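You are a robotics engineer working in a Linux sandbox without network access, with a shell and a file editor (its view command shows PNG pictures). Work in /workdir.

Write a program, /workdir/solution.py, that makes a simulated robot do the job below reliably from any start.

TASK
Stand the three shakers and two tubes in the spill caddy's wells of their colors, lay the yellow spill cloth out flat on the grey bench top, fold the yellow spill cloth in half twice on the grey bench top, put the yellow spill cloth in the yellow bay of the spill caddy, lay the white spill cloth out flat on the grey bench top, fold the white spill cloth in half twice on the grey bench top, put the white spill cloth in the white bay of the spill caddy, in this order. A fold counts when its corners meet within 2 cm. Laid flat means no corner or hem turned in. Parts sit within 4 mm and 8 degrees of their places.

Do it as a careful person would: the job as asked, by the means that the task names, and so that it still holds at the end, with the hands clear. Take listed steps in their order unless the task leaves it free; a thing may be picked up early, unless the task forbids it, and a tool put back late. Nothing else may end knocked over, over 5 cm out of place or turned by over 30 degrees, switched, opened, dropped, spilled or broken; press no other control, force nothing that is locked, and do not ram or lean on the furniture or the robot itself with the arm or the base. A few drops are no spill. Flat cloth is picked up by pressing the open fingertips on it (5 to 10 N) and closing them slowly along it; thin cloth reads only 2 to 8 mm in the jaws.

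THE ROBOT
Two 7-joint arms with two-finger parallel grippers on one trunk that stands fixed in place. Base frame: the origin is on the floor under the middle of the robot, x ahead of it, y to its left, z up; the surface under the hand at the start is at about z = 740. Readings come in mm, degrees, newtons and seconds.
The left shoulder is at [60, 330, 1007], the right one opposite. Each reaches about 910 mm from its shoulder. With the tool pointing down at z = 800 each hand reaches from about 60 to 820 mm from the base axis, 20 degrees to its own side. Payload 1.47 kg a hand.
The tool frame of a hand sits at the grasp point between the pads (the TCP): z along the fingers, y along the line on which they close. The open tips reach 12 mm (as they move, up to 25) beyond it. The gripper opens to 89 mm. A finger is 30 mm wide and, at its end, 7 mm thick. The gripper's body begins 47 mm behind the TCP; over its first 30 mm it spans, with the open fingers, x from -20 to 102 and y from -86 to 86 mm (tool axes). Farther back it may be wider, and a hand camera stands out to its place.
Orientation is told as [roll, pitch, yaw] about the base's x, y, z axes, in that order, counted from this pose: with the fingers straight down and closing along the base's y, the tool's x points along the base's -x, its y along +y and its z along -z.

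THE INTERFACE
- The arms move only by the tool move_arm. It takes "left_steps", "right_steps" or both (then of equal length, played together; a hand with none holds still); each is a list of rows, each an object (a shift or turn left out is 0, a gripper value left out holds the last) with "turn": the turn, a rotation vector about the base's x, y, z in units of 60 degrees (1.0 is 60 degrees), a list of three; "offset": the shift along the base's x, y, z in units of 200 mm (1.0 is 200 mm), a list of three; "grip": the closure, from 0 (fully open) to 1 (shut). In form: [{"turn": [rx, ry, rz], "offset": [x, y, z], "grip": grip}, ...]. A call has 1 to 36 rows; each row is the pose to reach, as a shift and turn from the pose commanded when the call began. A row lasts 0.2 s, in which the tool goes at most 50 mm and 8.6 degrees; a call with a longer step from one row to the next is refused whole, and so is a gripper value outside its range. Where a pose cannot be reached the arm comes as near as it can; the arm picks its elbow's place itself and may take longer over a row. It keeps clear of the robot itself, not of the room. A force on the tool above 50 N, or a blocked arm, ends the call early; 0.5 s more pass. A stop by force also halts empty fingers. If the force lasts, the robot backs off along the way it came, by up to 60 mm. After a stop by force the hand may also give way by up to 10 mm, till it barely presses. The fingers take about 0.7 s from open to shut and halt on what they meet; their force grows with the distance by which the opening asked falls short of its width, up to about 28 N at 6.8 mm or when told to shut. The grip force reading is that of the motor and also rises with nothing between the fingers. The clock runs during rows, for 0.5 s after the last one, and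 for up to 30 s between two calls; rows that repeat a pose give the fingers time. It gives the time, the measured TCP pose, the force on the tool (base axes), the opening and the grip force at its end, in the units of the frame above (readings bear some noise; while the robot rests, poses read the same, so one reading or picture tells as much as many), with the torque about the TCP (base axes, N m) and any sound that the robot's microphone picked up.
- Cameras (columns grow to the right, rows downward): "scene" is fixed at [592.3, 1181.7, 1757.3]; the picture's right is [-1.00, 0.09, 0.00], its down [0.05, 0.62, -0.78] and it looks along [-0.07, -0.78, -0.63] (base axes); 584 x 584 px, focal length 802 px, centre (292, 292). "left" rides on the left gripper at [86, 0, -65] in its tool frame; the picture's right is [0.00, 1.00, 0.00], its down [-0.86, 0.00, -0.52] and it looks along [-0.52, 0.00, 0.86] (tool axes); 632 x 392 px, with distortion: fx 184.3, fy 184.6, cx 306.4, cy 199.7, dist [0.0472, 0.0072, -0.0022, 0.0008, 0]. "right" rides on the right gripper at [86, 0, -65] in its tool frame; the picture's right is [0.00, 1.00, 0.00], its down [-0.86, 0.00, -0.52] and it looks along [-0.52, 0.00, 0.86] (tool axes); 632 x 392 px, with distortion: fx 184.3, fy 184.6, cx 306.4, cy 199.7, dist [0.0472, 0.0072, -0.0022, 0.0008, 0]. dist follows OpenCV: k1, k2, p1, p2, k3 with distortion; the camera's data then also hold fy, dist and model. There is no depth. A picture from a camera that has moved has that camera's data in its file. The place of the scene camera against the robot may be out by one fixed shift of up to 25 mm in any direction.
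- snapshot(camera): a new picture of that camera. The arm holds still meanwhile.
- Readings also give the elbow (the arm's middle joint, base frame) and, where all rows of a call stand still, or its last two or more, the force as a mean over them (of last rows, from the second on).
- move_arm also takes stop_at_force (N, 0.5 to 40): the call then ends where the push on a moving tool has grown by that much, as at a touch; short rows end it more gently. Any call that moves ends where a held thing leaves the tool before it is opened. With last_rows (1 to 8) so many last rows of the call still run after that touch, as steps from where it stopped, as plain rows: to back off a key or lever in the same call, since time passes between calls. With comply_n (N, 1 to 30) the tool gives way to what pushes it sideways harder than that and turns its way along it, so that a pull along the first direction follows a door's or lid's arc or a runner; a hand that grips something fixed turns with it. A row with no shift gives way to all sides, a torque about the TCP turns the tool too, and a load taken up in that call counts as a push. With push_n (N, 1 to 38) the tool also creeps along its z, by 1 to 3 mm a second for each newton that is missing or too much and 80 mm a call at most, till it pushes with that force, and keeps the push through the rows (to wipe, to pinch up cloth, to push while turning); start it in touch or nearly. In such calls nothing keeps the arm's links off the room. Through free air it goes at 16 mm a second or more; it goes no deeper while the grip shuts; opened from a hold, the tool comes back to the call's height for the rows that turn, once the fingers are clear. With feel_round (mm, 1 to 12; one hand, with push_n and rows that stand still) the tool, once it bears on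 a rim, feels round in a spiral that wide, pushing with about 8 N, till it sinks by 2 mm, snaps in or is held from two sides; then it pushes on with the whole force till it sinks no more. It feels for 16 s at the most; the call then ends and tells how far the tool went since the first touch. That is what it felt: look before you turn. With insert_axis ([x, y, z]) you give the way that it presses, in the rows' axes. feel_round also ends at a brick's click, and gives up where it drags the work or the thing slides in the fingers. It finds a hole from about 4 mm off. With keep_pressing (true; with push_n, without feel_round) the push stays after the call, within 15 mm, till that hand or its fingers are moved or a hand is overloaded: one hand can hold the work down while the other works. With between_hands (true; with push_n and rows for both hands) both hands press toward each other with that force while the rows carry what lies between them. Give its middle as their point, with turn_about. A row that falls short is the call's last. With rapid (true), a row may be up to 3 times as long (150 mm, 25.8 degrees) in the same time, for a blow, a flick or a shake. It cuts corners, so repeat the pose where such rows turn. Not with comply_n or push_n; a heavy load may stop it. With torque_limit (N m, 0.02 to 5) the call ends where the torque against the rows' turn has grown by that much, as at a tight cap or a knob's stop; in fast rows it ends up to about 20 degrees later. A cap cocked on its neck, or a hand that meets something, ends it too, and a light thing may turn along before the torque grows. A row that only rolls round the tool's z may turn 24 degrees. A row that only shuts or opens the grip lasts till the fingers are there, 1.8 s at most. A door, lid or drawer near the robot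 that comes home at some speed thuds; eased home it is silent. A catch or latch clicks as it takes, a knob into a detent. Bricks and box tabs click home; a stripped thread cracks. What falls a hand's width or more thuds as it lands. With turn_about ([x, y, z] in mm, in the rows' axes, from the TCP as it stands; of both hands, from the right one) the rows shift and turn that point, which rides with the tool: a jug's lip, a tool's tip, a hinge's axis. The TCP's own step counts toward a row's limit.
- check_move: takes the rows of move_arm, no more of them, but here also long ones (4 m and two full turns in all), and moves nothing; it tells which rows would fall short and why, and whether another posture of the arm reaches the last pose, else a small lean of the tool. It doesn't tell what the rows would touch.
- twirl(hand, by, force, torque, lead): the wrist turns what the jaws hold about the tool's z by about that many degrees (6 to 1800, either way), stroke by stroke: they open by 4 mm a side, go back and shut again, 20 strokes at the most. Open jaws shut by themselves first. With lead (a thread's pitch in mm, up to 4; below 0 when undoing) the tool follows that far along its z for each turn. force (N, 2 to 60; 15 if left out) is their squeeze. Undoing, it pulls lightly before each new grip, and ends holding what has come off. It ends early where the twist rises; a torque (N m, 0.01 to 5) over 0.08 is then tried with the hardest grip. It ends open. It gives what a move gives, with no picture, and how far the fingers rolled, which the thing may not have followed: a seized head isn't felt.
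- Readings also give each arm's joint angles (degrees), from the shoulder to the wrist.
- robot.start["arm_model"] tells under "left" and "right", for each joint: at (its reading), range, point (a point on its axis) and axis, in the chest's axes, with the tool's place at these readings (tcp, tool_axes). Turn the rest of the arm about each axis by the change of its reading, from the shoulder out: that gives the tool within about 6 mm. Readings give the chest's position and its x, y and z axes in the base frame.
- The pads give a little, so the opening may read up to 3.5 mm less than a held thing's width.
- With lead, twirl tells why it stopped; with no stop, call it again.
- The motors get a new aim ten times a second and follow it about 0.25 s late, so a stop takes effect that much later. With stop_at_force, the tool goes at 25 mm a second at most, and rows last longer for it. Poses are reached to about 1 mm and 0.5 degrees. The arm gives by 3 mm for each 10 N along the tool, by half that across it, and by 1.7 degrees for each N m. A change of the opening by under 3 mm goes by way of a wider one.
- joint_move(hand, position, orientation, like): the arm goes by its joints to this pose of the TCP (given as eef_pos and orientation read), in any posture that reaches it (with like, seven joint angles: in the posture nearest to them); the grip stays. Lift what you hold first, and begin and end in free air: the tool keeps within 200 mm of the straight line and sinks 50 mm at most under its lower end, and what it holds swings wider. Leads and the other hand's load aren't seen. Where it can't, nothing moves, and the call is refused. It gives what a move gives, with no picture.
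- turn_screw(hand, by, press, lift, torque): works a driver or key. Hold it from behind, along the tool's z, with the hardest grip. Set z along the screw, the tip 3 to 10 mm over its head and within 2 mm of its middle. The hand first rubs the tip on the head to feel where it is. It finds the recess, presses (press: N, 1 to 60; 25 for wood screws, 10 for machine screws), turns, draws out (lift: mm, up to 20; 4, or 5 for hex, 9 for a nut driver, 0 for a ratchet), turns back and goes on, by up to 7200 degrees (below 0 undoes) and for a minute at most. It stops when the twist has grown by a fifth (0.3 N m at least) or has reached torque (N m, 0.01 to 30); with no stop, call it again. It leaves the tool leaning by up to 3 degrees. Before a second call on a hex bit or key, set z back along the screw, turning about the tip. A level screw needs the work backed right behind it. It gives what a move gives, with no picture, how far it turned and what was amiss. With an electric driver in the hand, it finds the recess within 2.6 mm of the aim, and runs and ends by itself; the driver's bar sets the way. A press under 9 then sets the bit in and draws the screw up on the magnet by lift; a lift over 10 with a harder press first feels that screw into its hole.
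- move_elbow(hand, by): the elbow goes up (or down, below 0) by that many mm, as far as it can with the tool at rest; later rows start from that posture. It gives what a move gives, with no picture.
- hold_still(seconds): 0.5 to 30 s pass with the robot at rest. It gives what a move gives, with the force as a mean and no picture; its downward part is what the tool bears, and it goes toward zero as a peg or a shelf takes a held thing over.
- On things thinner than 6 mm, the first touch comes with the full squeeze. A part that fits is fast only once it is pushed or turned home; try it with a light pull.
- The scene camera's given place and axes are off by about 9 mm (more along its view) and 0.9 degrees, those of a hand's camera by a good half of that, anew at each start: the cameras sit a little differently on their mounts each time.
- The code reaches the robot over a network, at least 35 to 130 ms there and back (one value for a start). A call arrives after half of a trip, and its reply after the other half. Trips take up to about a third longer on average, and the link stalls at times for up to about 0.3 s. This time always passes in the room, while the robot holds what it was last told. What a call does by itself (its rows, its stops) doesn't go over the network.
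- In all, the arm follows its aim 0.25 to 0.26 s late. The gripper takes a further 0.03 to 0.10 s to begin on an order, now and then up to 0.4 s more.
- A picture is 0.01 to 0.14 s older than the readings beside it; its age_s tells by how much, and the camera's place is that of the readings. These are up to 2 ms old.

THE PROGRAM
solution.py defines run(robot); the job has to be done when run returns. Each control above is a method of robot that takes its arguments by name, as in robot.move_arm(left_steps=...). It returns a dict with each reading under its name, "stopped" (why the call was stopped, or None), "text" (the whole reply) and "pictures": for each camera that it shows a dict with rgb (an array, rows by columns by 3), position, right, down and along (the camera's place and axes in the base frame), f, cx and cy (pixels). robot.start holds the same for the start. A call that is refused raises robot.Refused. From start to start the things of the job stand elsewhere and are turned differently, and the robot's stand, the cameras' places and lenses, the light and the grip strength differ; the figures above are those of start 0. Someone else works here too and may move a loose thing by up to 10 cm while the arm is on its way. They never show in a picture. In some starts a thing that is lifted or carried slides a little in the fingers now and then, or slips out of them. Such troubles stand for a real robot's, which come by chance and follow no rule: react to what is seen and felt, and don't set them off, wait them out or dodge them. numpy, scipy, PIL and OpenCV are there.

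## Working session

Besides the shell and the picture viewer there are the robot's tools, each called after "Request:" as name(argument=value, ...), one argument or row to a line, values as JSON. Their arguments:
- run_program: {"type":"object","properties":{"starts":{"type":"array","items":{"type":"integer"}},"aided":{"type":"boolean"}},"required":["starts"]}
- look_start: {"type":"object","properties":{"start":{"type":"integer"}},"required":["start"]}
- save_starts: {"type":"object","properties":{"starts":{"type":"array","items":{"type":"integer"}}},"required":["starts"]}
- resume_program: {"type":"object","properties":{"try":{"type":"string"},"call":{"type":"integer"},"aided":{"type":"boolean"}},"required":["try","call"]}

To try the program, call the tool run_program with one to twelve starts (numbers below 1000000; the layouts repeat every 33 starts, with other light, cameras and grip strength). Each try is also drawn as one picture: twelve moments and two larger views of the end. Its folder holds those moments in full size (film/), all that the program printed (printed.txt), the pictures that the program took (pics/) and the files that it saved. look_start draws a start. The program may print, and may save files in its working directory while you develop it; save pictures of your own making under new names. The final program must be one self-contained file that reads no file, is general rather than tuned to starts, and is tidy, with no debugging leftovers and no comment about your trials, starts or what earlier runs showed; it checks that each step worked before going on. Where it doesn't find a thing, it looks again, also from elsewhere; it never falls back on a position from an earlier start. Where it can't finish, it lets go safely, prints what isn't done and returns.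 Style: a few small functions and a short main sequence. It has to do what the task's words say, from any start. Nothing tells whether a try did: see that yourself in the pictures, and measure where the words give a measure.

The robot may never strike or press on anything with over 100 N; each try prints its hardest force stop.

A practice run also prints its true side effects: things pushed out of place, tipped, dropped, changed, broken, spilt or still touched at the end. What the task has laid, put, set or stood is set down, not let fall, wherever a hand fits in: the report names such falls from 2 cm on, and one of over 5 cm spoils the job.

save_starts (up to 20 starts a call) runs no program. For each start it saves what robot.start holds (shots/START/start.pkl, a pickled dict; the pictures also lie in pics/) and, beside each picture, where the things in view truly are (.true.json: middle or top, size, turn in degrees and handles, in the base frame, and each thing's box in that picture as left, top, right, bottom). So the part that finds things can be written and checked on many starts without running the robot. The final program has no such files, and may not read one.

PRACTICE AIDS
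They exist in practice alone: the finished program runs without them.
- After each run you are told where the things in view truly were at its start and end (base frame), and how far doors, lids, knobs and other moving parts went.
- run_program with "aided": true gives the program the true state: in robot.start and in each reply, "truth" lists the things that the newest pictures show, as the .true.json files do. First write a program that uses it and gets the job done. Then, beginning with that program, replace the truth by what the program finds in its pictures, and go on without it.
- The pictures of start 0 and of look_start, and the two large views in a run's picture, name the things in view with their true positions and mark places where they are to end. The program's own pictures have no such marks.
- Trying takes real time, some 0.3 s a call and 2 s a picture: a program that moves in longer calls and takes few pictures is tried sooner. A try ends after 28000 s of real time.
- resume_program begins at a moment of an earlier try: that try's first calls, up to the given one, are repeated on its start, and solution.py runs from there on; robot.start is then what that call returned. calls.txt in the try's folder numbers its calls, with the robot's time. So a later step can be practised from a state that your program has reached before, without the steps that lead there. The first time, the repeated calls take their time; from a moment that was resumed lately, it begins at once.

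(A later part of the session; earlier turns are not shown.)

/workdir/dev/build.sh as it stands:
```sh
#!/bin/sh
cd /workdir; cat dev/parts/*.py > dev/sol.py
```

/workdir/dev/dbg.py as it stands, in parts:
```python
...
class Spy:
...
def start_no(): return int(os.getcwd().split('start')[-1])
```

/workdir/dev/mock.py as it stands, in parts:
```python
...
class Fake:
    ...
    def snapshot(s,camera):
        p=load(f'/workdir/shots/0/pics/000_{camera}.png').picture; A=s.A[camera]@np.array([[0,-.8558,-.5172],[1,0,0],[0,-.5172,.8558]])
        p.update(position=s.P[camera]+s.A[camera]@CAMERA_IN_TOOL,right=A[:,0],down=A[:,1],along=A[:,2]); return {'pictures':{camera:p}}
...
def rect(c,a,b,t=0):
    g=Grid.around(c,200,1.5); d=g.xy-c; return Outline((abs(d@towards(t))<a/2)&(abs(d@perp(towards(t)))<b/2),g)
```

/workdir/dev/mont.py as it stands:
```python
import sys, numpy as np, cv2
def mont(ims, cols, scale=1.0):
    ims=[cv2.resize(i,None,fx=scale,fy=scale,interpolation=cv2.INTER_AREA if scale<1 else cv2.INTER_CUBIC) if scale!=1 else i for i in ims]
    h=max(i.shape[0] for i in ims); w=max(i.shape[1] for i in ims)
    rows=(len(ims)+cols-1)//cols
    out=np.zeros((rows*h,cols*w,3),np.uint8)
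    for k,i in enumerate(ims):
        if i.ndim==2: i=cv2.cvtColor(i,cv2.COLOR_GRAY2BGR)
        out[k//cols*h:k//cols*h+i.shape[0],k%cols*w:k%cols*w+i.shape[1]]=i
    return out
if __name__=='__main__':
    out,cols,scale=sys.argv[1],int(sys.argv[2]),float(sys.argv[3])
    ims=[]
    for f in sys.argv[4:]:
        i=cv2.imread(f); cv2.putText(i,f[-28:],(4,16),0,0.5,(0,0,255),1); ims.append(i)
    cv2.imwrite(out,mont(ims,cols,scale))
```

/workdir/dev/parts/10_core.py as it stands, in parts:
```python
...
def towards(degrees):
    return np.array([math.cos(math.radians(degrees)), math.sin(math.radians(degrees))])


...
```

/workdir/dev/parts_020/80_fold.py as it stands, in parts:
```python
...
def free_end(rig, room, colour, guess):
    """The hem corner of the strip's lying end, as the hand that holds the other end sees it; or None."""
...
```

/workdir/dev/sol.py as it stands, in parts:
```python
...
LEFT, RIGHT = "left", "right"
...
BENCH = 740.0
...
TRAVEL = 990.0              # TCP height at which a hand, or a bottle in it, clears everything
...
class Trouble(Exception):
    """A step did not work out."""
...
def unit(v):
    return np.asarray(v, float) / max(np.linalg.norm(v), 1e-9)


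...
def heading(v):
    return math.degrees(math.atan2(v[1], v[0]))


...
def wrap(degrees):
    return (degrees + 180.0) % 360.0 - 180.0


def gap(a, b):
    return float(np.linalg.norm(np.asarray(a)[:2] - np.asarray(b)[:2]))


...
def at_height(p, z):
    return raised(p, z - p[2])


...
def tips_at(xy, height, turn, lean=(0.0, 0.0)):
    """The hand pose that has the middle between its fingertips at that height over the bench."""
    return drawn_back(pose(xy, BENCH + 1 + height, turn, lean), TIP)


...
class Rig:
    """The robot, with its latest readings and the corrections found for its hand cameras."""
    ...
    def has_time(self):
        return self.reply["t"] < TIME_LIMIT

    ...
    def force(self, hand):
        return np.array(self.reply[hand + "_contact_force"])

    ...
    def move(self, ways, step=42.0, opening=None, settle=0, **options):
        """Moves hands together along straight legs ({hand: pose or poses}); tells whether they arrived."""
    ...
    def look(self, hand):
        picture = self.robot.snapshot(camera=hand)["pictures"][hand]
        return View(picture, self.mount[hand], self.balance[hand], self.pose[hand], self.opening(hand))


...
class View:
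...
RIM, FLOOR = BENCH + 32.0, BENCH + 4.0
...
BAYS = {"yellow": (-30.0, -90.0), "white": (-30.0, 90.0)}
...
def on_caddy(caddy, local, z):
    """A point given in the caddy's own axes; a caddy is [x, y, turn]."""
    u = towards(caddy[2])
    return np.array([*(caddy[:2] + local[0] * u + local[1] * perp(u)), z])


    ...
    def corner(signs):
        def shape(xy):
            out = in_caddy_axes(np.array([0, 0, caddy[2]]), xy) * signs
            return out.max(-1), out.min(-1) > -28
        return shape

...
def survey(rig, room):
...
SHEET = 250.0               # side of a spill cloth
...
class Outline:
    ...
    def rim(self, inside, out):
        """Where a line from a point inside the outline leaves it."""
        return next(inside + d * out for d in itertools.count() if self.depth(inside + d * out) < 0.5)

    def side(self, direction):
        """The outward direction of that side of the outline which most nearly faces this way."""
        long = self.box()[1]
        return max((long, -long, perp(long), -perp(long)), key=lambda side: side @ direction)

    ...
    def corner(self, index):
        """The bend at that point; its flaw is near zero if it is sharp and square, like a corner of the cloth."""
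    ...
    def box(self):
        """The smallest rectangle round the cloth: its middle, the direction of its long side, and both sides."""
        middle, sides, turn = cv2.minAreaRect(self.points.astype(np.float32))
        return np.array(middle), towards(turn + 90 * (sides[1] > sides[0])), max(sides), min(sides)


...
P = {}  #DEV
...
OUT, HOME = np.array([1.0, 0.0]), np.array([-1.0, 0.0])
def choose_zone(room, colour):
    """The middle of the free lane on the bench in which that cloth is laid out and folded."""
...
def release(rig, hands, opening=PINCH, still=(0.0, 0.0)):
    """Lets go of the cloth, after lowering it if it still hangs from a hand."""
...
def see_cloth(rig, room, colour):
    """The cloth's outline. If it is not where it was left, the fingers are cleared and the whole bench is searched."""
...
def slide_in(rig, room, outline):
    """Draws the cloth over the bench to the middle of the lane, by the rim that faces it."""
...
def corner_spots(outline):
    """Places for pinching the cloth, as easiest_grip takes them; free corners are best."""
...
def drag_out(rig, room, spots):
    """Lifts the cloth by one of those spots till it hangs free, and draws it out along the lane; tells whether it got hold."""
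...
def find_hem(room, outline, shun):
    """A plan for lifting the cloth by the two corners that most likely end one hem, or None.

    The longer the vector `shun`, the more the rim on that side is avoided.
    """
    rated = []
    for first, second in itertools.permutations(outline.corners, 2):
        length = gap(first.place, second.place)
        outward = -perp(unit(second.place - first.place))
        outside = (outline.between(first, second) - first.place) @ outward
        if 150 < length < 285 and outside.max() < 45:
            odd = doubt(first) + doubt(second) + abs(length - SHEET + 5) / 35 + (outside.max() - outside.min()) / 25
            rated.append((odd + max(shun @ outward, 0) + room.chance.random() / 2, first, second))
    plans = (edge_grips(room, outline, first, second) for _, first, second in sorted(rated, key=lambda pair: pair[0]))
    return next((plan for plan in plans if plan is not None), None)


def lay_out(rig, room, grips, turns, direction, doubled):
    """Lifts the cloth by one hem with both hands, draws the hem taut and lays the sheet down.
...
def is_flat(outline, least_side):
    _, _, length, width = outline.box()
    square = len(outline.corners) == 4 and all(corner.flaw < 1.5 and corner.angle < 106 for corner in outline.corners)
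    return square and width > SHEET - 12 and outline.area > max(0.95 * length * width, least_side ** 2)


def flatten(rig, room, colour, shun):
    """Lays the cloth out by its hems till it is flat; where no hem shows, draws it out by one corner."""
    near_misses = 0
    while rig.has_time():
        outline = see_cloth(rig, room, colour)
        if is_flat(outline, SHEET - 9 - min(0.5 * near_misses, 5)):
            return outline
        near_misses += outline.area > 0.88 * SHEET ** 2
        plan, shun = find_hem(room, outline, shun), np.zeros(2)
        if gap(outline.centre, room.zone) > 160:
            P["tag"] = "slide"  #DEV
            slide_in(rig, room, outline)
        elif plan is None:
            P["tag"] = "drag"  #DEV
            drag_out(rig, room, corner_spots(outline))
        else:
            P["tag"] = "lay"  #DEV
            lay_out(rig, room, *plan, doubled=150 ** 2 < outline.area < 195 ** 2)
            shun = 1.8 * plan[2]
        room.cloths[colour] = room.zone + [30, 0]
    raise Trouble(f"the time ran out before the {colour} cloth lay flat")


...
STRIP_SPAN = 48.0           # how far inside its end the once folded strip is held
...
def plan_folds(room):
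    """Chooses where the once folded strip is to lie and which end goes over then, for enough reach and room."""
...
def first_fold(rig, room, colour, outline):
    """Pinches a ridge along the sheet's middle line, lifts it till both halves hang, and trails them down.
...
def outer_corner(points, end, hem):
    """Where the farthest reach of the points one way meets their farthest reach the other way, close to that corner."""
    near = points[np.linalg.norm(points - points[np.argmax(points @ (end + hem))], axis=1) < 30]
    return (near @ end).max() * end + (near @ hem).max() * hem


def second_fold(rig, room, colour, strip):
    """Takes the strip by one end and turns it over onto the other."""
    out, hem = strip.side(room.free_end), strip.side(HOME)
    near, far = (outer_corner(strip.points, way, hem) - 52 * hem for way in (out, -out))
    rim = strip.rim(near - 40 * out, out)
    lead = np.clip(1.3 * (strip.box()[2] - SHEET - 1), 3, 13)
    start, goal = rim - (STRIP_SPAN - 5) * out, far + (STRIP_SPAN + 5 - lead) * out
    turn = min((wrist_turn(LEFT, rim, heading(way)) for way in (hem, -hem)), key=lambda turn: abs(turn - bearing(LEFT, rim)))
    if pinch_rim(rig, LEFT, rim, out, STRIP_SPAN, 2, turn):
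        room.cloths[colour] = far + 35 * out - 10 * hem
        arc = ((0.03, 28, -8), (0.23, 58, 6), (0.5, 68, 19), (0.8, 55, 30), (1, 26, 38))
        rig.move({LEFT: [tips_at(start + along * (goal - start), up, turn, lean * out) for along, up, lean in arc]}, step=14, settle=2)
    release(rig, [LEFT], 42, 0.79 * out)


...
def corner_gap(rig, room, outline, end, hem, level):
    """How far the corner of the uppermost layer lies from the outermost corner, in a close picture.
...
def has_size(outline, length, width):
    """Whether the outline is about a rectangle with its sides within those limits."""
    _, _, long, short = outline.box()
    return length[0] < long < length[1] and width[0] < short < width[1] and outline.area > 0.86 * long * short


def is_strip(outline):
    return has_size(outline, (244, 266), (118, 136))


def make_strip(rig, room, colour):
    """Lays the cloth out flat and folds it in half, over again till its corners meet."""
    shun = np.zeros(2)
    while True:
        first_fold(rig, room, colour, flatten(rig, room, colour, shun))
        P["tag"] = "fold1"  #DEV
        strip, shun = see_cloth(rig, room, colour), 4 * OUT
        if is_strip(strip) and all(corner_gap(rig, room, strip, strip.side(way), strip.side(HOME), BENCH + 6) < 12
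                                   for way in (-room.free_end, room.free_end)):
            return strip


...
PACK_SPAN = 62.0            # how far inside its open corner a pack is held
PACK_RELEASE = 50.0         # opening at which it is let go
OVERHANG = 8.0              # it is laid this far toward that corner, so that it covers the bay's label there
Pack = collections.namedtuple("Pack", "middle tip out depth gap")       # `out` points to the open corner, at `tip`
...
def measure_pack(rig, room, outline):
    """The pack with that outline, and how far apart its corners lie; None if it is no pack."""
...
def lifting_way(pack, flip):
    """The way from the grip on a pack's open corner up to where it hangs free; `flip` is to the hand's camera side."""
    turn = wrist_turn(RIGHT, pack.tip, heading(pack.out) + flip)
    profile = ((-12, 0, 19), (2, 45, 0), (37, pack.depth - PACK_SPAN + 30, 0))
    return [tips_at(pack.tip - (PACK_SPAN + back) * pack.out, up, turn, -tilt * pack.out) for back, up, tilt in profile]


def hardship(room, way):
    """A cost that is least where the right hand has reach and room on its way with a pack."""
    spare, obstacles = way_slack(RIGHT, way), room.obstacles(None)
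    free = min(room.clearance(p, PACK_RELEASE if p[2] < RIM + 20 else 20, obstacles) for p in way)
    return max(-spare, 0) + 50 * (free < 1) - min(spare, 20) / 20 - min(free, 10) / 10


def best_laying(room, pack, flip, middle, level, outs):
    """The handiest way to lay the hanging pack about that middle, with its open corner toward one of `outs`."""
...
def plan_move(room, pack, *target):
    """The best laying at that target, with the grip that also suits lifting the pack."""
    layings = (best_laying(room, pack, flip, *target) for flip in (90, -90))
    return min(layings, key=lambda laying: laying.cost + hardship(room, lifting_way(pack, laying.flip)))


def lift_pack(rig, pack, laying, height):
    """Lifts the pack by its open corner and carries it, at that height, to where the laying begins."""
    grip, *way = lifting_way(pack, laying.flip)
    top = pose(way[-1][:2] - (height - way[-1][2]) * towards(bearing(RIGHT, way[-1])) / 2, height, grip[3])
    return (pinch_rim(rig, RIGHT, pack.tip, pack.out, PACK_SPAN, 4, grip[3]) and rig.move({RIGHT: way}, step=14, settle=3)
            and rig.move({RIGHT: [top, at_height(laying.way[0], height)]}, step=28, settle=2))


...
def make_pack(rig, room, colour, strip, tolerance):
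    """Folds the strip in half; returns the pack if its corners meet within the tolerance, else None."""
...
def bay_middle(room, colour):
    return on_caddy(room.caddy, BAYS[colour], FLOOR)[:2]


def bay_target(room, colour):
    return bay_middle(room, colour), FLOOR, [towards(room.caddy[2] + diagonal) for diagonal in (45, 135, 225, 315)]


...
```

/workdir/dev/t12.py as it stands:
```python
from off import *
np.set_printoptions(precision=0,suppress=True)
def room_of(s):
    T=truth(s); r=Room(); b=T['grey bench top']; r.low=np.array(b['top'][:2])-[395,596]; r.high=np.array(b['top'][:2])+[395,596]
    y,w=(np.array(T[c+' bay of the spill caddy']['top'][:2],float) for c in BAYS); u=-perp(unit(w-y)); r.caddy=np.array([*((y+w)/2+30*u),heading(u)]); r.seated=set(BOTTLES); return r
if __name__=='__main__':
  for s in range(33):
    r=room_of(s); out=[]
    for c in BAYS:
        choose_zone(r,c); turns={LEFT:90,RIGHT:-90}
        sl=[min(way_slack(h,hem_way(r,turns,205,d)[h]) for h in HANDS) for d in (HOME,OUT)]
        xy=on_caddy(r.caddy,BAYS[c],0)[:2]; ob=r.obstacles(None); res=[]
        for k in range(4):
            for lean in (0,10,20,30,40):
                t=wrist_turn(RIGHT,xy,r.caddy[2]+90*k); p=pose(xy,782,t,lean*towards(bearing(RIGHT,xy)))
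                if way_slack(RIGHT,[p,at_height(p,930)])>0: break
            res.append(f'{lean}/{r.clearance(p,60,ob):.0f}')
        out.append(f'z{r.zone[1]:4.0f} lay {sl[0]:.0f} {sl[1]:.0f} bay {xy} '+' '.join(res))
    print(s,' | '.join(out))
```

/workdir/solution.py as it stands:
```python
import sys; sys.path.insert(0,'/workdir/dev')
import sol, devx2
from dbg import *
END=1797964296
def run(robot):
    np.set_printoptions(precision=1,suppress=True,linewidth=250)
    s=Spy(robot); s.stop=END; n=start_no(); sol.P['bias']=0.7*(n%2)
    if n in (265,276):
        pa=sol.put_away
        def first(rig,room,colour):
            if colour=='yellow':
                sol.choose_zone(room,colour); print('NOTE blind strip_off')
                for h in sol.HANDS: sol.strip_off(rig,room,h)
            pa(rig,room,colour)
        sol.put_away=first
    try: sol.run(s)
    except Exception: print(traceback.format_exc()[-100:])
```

```bash
cd /workdir/dev; cp -r parts parts_025pre; sh build.sh; cat > t27.py <<'E'
from off import *
from t12 import room_of
from mock import rect
import time,sol,sys
np.set_printoptions(precision=0,suppress=True)
def one(s):
    r=room_of(s); o=[]
    sol.corner_gap=lambda *a:5
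    for c in BAYS:
        choose_zone(r,c); plan_folds(r)
        pk=measure_pack(None,r,rect(r.strip-[12,0]-88*r.free_end,129,135,2)); t=[]
        for q in (45,135,-135,-45):
          for f in (90,-90):
            l=best_laying(r,pk,f,bay_middle(r,c),FLOOR,[towards(r.caddy[2]+q)]); lw=lifting_way(pk,f); h=hardship(r,lw)
            if l.cost+h<6: t.append(f"{q}{'+' if f>0 else '-'}:{l.cost+h:.1f}/{l.way[0][3]-lw[0][3]:.0f}/{np.linalg.norm(l.way[0][4:]):.0f}")
        o.append(f"{c[0]}{'RL'[int(r.free_end[1]>0)]} "+' '.join(t))
    return f"{s} {r.caddy} "+'\n      '.join(o)
from multiprocessing import Pool
with Pool(8) as p: print('\n'.join(p.map(one,range(33))))
E
python3 t27.py
```

```text
0 [ 436. -389.  107.] yR -135-:-3.4/-165/0 -45-:-3.2/-75/0
      wR -135-:-3.5/-165/0
1 [ 487. -545.   67.] yR -135-:-3.4/-205/0 -45-:-3.3/-115/0
      wR -135-:-3.5/-205/0
2 [ 508. -347.  -49.] yR 135-:-3.5/-51/0 -135-:5.2/39/0
      wR 135-:-3.4/-51/0 -135-:-3.5/39/0
3 [ 517. -452.  -43.] yR 135-:-3.5/-45/0 -135-:-3.4/45/0 -45-:1.2/-225/0
      wR 45-:-1.2/-135/20 135-:-3.4/-45/0 -135-:-3.5/45/0
4 [ 653. -389. -117.] yR 135-:-3.5/-119/0 -135-:-3.4/-29/0 -45-:-3.3/61/0
      wR 135-:0.2/-119/20 -135-:-1.2/-29/10
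5 [ 585. -320.   82.] yR 135-:-2.7/80/0 -135-:-3.2/-190/0 -45-:-2.3/-100/0
      wR 135-:0.6/80/0 -135-:-3.5/-190/0
6 [ 492. -534.  -22.] yR 45-:1.5/-114/30 135-:-3.5/-24/0 -45-:-3.3/-204/0
      wR 45-:-0.4/-114/20 135-:-3.4/-24/0 -135-:-2.6/66/0 -45-:0.4/-204/20
7 [ 504. -447.   91.] yR -135-:-3.4/-181/0 -45-:-3.3/-91/0
      wR -135-:-3.5/-181/0
8 [ 523. -389.   68.] yR 135-:-3.5/66/0 -135-:-3.4/-204/0 -45-:-3.3/-114/0
      wR 135-:-2.7/66/0 -135-:-2.7/-204/0
9 [ 445. -239.  -21.] yR 135-:-2.7/-23/0
      wL 45+:-3.3/157/0 45-:-1.2/-203/20 135-:-3.4/-113/0 -135+:-3.5/-23/0 -135-:-3.5/-23/0
10 [ 609. -367.  -80.] yR 135-:-3.5/-82/0 -135-:-3.4/8/0
      wR 135-:-2.5/-82/0
11 [ 562. -393.  108.] yR -135-:-2.3/-164/10 -45-:-3.2/-74/0
      wR -135-:-3.5/-164/0
12 [ 491. -574.  123.] yR -135-:-3.3/-149/0 -45-:-3.3/-59/0
      wR 135-:0.6/-239/10 -135-:-3.5/-149/0
13 [ 469. -356.  113.] yR -135-:-3.4/-159/0 -45-:-3.3/-69/0
      wR -135-:-3.5/-159/0
14 [ 475. -445. -118.] yR 135-:-3.5/-120/0 -135-:-3.4/-30/0 -45-:-2.4/60/0
      wR 135-:-3.4/-120/0 -135-:-3.5/-30/0
15 [ 416. -347.  156.] yR -135-:-3.4/-116/0 -45-:-3.3/-26/0
      wR 135-:-3.4/-206/0 -135-:-3.5/-116/0
16 [ 489. -495.   -6.] yR 135-:-3.5/-8/0 -45-:-3.3/-188/0
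      wR 45-:-0.3/-98/20 135-:-3.4/-8/0 -45-:-0.1/-188/20
17 [ 612. -366. -179.] yR 135-:-3.5/-181/0 -135-:-3.4/-91/0 -45-:-3.3/-1/0
      wR 135-:-2.7/-181/0 -135-:-3.5/-91/0
18 [ 550. -353.   85.] yR 135-:-2.6/83/0 -135-:-3.4/-187/0 -45-:-3.3/-97/0
      wR -135-:-3.5/-187/0
19 [ 591. -349.  160.] yR -135-:-1.7/-112/10 -45-:-2.8/-22/0
      wR -135-:-3.1/-112/0
20 [ 571. -628.  105.] yR -135-:-0.5/-167/20 -45-:-2.3/-77/0
      wR -135-:-3.5/-167/0
21 [ 584. -457. -174.] yR 135-:-3.5/-176/0 -135-:-3.4/-86/0 -45-:-3.3/4/0
      wR 135-:-1.7/-176/10 -135-:-1.8/-86/10
22 [ 471. -298.  115.] yR -135-:-3.4/-157/0 -45-:-3.3/-67/0
      wR -135-:-3.5/-157/0
23 [ 640. -447.   90.] yR -135-:-0.3/-182/20
      wR -135-:-3.5/-182/0
24 [ 458. -340.  144.] yR -135-:-3.4/-128/0 -45-:-3.3/-38/0
      wR -135-:-3.5/-128/0
25 [ 526. -443.  126.] yR -135-:-3.4/-146/0 -45-:-3.3/-56/0
      wR -135-:-3.5/-146/0
26 [ 616. -309.   70.] yR -135-:-2.6/-202/0
      wR 135-:-3.2/68/0
27 [ 587. -411.   29.] yR 135-:-3.5/27/0 -45-:-3.0/-153/0
      wR 45-:-0.4/-63/20 135-:-3.4/27/0 -45-:0.4/-153/30
28 [ 628. -210.   97.] yR -135-:-1.1/-175/10
      wR 135-:4.2/95/0 -135-:-3.5/-175/0
29 [ 405. -348.    9.] yR -45-:-3.3/-173/0
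      wR 135-:-2.6/7/0
30 [ 475. -381.   96.] yR -135-:-3.4/-176/0 -45-:-3.3/-86/0
      wR -135-:-3.5/-176/0
31 [ 475. -371.  113.] yR -135-:-3.4/-159/0 -45-:-3.3/-69/0
      wR -135-:-3.5/-159/0
32 [ 448. -481.  -69.] yR 135-:-3.5/-71/0
      wR 135-:-3.4/-71/0 -135-:-3.5/19/0
```

```bash
cd /workdir/dev; python3 - <<'E'
import re
p='parts/70_cloth.py'; s=open(p).read()
s=s.replace('''    The longer the vector `shun`, the more the rim on that side is avoided.
''','''    The longer one of the vectors in `shun`, the more the rim on that side is avoided.
''')
s=s.replace("rated.append((odd + max(shun @ outward, 0) + room.chance.random() / 2, first, second))","rated.append((odd + max([0, *(side @ outward for side in shun)]) + room.chance.random() / 2, first, second))")
old=s[s.index("def flatten("):]
new='''def flatten(rig, room, colour, misfolded):
    """Lays the cloth out by its hems till it is flat; where no hem shows, draws it out by one corner.

    A `misfolded` cloth is opened by its near hem and then given a quarter turn, or its creases would misfold it again.
    """
    near_misses, shun = 0, [4 * OUT] * misfolded
    while rig.has_time():
        outline = see_cloth(rig, room, colour)
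        if misfolded and outline.area > 0.88 * SHEET ** 2:
            misfolded, shun = False, [4 * OUT, 4 * HOME]
        elif is_flat(outline, SHEET - 9 - min(0.5 * near_misses, 5)):
            return outline
        near_misses += outline.area > 0.88 * SHEET ** 2
        plan, shun = find_hem(room, outline, shun), []
        if gap(outline.centre, room.zone) > 160:
            P["tag"] = "slide"  #DEV
            slide_in(rig, room, outline)
        elif plan is None:
            P["tag"] = "drag"  #DEV
            drag_out(rig, room, corner_spots(outline))
        else:
            P["tag"] = "lay"  #DEV
            lay_out(rig, room, *plan, doubled=150 ** 2 < outline.area < 195 ** 2)
            shun = [1.8 * plan[2]]
        room.cloths[colour] = room.zone + [30, 0]
    raise Trouble(f"the time ran out before the {colour} cloth lay flat")

'''
s=s.replace(old,new); open(p,'w').write(s)
p='parts/80_fold.py'; s=open(p).read()
old=s[s.index("    shun = np.zeros(2)\n    while True:"):s.index("        if is_strip(strip) and all(")]
new='''    for attempt in itertools.count():
        first_fold(rig, room, colour, flatten(rig, room, colour, misfolded=attempt > 0))
        P["tag"] = "fold1"  #DEV
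        strip = see_cloth(rig, room, colour)
'''
s=s.replace(old,new)
s=s.replace('''    start, goal = rim - (STRIP_SPAN - 5) * out, far + (STRIP_SPAN + 5 - lead) * out
''','''    start, goal = rim - (STRIP_SPAN - 5) * out, far + (STRIP_SPAN + 5 - lead) * out
    goal = goal - P.get("further", 0) * out  #DEV
''')
open(p,'w').write(s)
E
sh build.sh
cat > lab025.py <<'E'
from sol import *
import sol, devx2
def rot(v,a): return towards(heading(v)+a)
def measure(rig,room,outline,out):
    if not has_size(outline,(120,165),(116,150)): return None
    end,hem=(outline.side(rot(out,a*room.free_end[1])) for a in (45,-45))
    out=unit(end+hem)
    return Pack(outline.box()[0],outline.rim(outer_corner(outline.points,end,hem)-40*out,out),out,np.ptp(outline.points@out),sol.corner_gap(rig,room,outline,end,hem,BENCH+8))
def twisted(l,pack,middle,level,twist):
    hang=pack.depth-PACK_SPAN; start=middle+(OVERHANG-pack.depth/2)*l.out; lean=l.way[0][4:]; way=[]
    for along,up,tilt,k in ((0,hang+26,0,1),(0,hang-2,0,1),(27,hang-12,5,.8),(62,hang-42,10,.3),(hang-14,38,15,0),(hang+8,14,15,0)):
        o=rot(l.out,k*twist); way.append(tips_at(start+along*o,level-BENCH+up,l.way[0][3]+k*twist,lean-tilt*o))
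    return l._replace(way=way)
def treat(rig,room,pack,kind,home,out0):
    out,middle=out0,home
    if kind[0]=='B':
        middle=on_caddy(room.caddy,(214+10*('d' in kind),-41 if 'y' in kind else 74),0)[:2]; out=towards(room.caddy[2]+45)
    if kind=='R': out=rot(out0,-110)
    l=plan_move(room,pack,middle,BENCH,[out])
    if l.cost>1: print('NOTE skip',kind,l.cost); return pack,False
    if 't' in kind: l=twisted(l,pack,middle,BENCH,-32)
    d=l.way[-1][3]-lifting_way(pack,l.flip)[0][3]
    if lift_pack(rig,pack,l,TRAVEL):
        if kind=='T':
            b=best_laying(room,pack,l.flip,*bay_target(room,'white')); rig.move({RIGHT:at_height(b.way[0],TRAVEL)},step=28,settle=2); rig.look(RIGHT)
            rig.move({RIGHT:at_height(l.way[0],TRAVEL)},step=28,settle=2)
        if kind[0]=='B':
            rig.move({RIGHT:l.way[:2]},step=14); rig.look(RIGHT); rig.robot.snapshot(camera='scene'); rig.move({RIGHT:l.way[2:]},step=14)
        else: rig.move({RIGHT:l.way},step=14)
    fz=rig.force(RIGHT)[2]
    release(rig,[RIGHT],PACK_RELEASE,-l.out)
    P['tag']=kind; room.cloths['yellow']=middle
    new=measure(rig,room,sol.see_cloth(rig,room,'yellow'),l.out)
    print('TREAT',kind,f'dturn {d:.0f} flip {l.flip} fz {fz:.1f} from {pack.gap:.1f} to',new and f'{new.gap:.1f} off {new.middle-middle} rot {wrap(heading(new.out)-heading(l.out)):.0f}')
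    return new,True
def lab(rig,room,n):
    c='yellow'; survey(rig,room); kinds=['By','R','Bw','T','Bydt','A','Bwdt','Byt','R','Bwt']; k=(n*3)%10; k0=n
    while True:
        choose_zone(room,c); plan_folds(room); P['tag']='first'; P['further']=6*(k0%2); k0+=1; print('zone',c,room.free_end,'further',P['further'])
        pack=make_pack(rig,room,c,make_strip(rig,room,c),26)
        if pack is None: continue
        home,out0,tries=pack.middle,pack.out,0
        while pack is not None and tries<3:
            if pack.gap>24: kind='A'; tries+=1
            elif abs(wrap(heading(pack.out)-heading(out0)))>70: kind='U'
            else: kind=kinds[k%10]; k+=1; tries=0
            pack,_=treat(rig,room,pack,kind,home,out0)
E
cat > wrapper25.py <<'E'
import sys; sys.path.insert(0,'/workdir/dev')
import sol, devx2, lab025
from dbg import *
END=0
def run(robot):
    np.set_printoptions(precision=1,suppress=True,linewidth=250)
    s=Spy(robot); s.stop=END; n=start_no()
    sol.put_away=lambda rig,room,c: lab025.lab(rig,room,n)
    try: sol.run(s)
    except Exception: print(traceback.format_exc()[-100:])
E
cat > t28.py <<'E'
import os; os.makedirs('/tmp/dry',exist_ok=True); os.chdir('/tmp/dry')
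import sys; sys.path.insert(0,'/workdir/dev')
from off import *
from t12 import room_of
import sol, io, contextlib, traceback, types
sys.modules['devx']=types.SimpleNamespace(save=lambda *a:None,u8=lambda a:np.clip(a,0,255).astype('u1')[...,::-1].copy(),text=lambda *a:None)
import lab025 as L
from mock import Fake, rect
np.set_printoptions(precision=0,suppress=True)
for s in map(int,sys.argv[1:]):
    f=Fake(); rig=Rig(f); r=room_of(s); choose_zone(r,'yellow'); plan_folds(r); sol.corner_gap=lambda *a:5
    o=rect(r.strip-[12,0]-88*r.free_end,129,135,2); pk=measure_pack(None,r,o); sol.see_cloth=lambda *a:o
    buf=io.StringIO()
    with contextlib.redirect_stdout(buf):
        for k in ['By','R','Bw','T','Bydt','A','Bwdt']: L.treat(rig,r,pk,k,pk.middle,pk.out)
    print(s,[' '.join(l.split()[1:6]) for l in buf.getvalue().split('\n') if l.startswith(('TREAT','NOTE'))],len(f.low),sorted(f.low,key=lambda x:x[2])[:1])
E
python3 t28.py 0 1 5 7 8 11 12 13 18 22 25 30 31; python3 t23.py 0
```

```text
0 yellow 94 7 ['bay -90 cost -1.4 quarter -135 [ 457. -353.  916. -118.    0'] 0 []
0 white 151 7 ['bay -90 cost -1.5 quarter -135 [ 285. -404.  916. -118.    0'] 0 []Traceback (most recent call last):
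  File "/workdir/dev/t28.py", line 15, in <module>
    for k in ['By','R','Bw','T','Bydt','A','Bwdt']: L.treat(rig,r,pk,k,pk.middle,pk.out)
                                                    ~~~~~~~^^^^^^^^^^^^^^^^^^^^^^^^^^^^^
  File "/workdir/dev/lab025.py", line 28, in treat
    rig.move({RIGHT:l.way[:2]},step=14); rig.look(RIGHT); rig.robot.snapshot(camera='scene'); rig.move({RIGHT:l.way[2:]},step=14)
                                                          ~~~~~~~~~~~~~~~~~~^^^^^^^^^^^^^^^^
  File "/workdir/dev/mock.py", line 31, in snapshot
    p=load(f'/workdir/shots/0/pics/000_{camera}.png').picture; A=s.A[camera]@np.array([[0,-.8558,-.5172],[1,0,0],[0,-.5172,.8558]])
      ~~~~^^^^^^^^^^^^^^^^^^^^^^^^^^^^^^^^^^^^^^^^^^^
  File "/workdir/dev/off.py", line 11, in load
    v=View(p,cams.mount[h],cams.balance[h],np.array([*(p['position']-A@CAMERA_IN_TOOL),t,*lean]),opening); v.hand=h; v.path=path; return v
             ~~~~~~~~~~^^^
KeyError: 'scene'
```

```bash
cd /workdir/dev; sed -i "s/ rig.robot.snapshot(camera='scene');/ P.get('dry') or rig.robot.snapshot(camera='scene');/" lab025.py; sed -i "s/^np.set_printoptions.*/&; P['dry']=1/" t28.py; python3 t28.py 0 1 5 7 8 11 12 13 18 22 25 30 31
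```

```text
0 ['By dturn 15 flip -90', 'R dturn -110 flip -90', 'skip Bw 10.869822454573185', 'T dturn 0 flip -90', 'Bydt dturn 15 flip -90', 'A dturn 0 flip -90', 'skip Bwdt 3.758561620501733'] 0 []
1 ['By dturn -25 flip -90', 'R dturn -110 flip -90', 'Bw dturn -25 flip -90', 'T dturn -0 flip -90', 'Bydt dturn -25 flip -90', 'A dturn -0 flip -90', 'Bwdt dturn -25 flip -90'] 0 []
5 ['By dturn -10 flip -90', 'R dturn -110 flip -90', 'Bw dturn -10 flip -90', 'T dturn 0 flip -90', 'Bydt dturn -10 flip -90', 'A dturn 0 flip -90', 'Bwdt dturn -10 flip -90'] 6 [('right', array([558., 171., 824., -63.,  -7.,   1.]), -7)]
7 ['By dturn -1 flip -90', 'R dturn -110 flip -90', 'Bw dturn -1 flip -90', 'T dturn 0 flip -90', 'Bydt dturn -1 flip -90', 'A dturn 0 flip -90', 'Bwdt dturn -1 flip -90'] 0 []
8 ['By dturn -24 flip -90', 'R dturn -110 flip -90', 'Bw dturn -24 flip -90', 'T dturn -0 flip -90', 'Bydt dturn -24 flip -90', 'A dturn -0 flip -90', 'Bwdt dturn -24 flip -90'] 0 []
11 ['By dturn 16 flip -90', 'R dturn -110 flip -90', 'Bw dturn 16 flip -90', 'T dturn 0 flip -90', 'Bydt dturn 16 flip -90', 'A dturn 0 flip -90', 'Bwdt dturn 16 flip -90'] 0 []
12 ['skip By 17.659028324426473', 'R dturn -110 flip -90', 'skip Bw 86.84207581135705', 'T dturn 0 flip -90', 'skip Bydt 23.716667210233023', 'A dturn 0 flip -90', 'skip Bwdt 91.27944729510236'] 1 [('right', array([566.,  94., 822., -63., -13.,  -7.]), -7)]
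13 ['By dturn 21 flip -90', 'R dturn -110 flip -90', 'Bw dturn 21 flip -90', 'T dturn 0 flip -90', 'Bydt dturn 21 flip -90', 'A dturn 0 flip -90', 'Bwdt dturn 21 flip -90'] 7 [('right', array([558., 171., 824., -63.,  -7.,   1.]), -7)]
18 ['By dturn -7 flip -90', 'R dturn -110 flip -90', 'Bw dturn -7 flip -90', 'T dturn 0 flip -90', 'Bydt dturn -7 flip -90', 'A dturn 0 flip -90', 'Bwdt dturn -7 flip -90'] 0 []
22 ['By dturn 23 flip -90', 'skip R 1.3332983068051638', 'Bw dturn 23 flip -90', 'T dturn -0 flip -90', 'Bydt dturn 23 flip -90', 'A dturn -0 flip -90', 'Bwdt dturn 23 flip -90'] 0 []
25 ['By dturn 34 flip -90', 'R dturn -110 flip -90', 'skip Bw 83.13312095288207', 'T dturn 0 flip -90', 'Bydt dturn 34 flip -90', 'A dturn 0 flip -90', 'skip Bwdt 86.0110496041623'] 0 []
30 ['By dturn 4 flip -90', 'R dturn -110 flip -90', 'Bw dturn 4 flip -90', 'T dturn 0 flip -90', 'Bydt dturn 4 flip -90', 'A dturn 0 flip -90', 'Bwdt dturn 4 flip -90'] 0 []
31 ['By dturn 21 flip -90', 'R dturn -110 flip -90', 'skip Bw 11.89289394575695', 'T dturn -0 flip -90', 'Bydt dturn 21 flip -90', 'A dturn -0 flip -90', 'skip Bwdt 6.4334906541941095'] 0 []
```

```bash
cd /workdir; cp -r dev/parts dev/parts_025; cp dev/wrapper25.py solution.py; sed -i "s/^END=.*/END=$(( $(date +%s) + 2700 ))/" solution.py
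```

```text
(no output)
```

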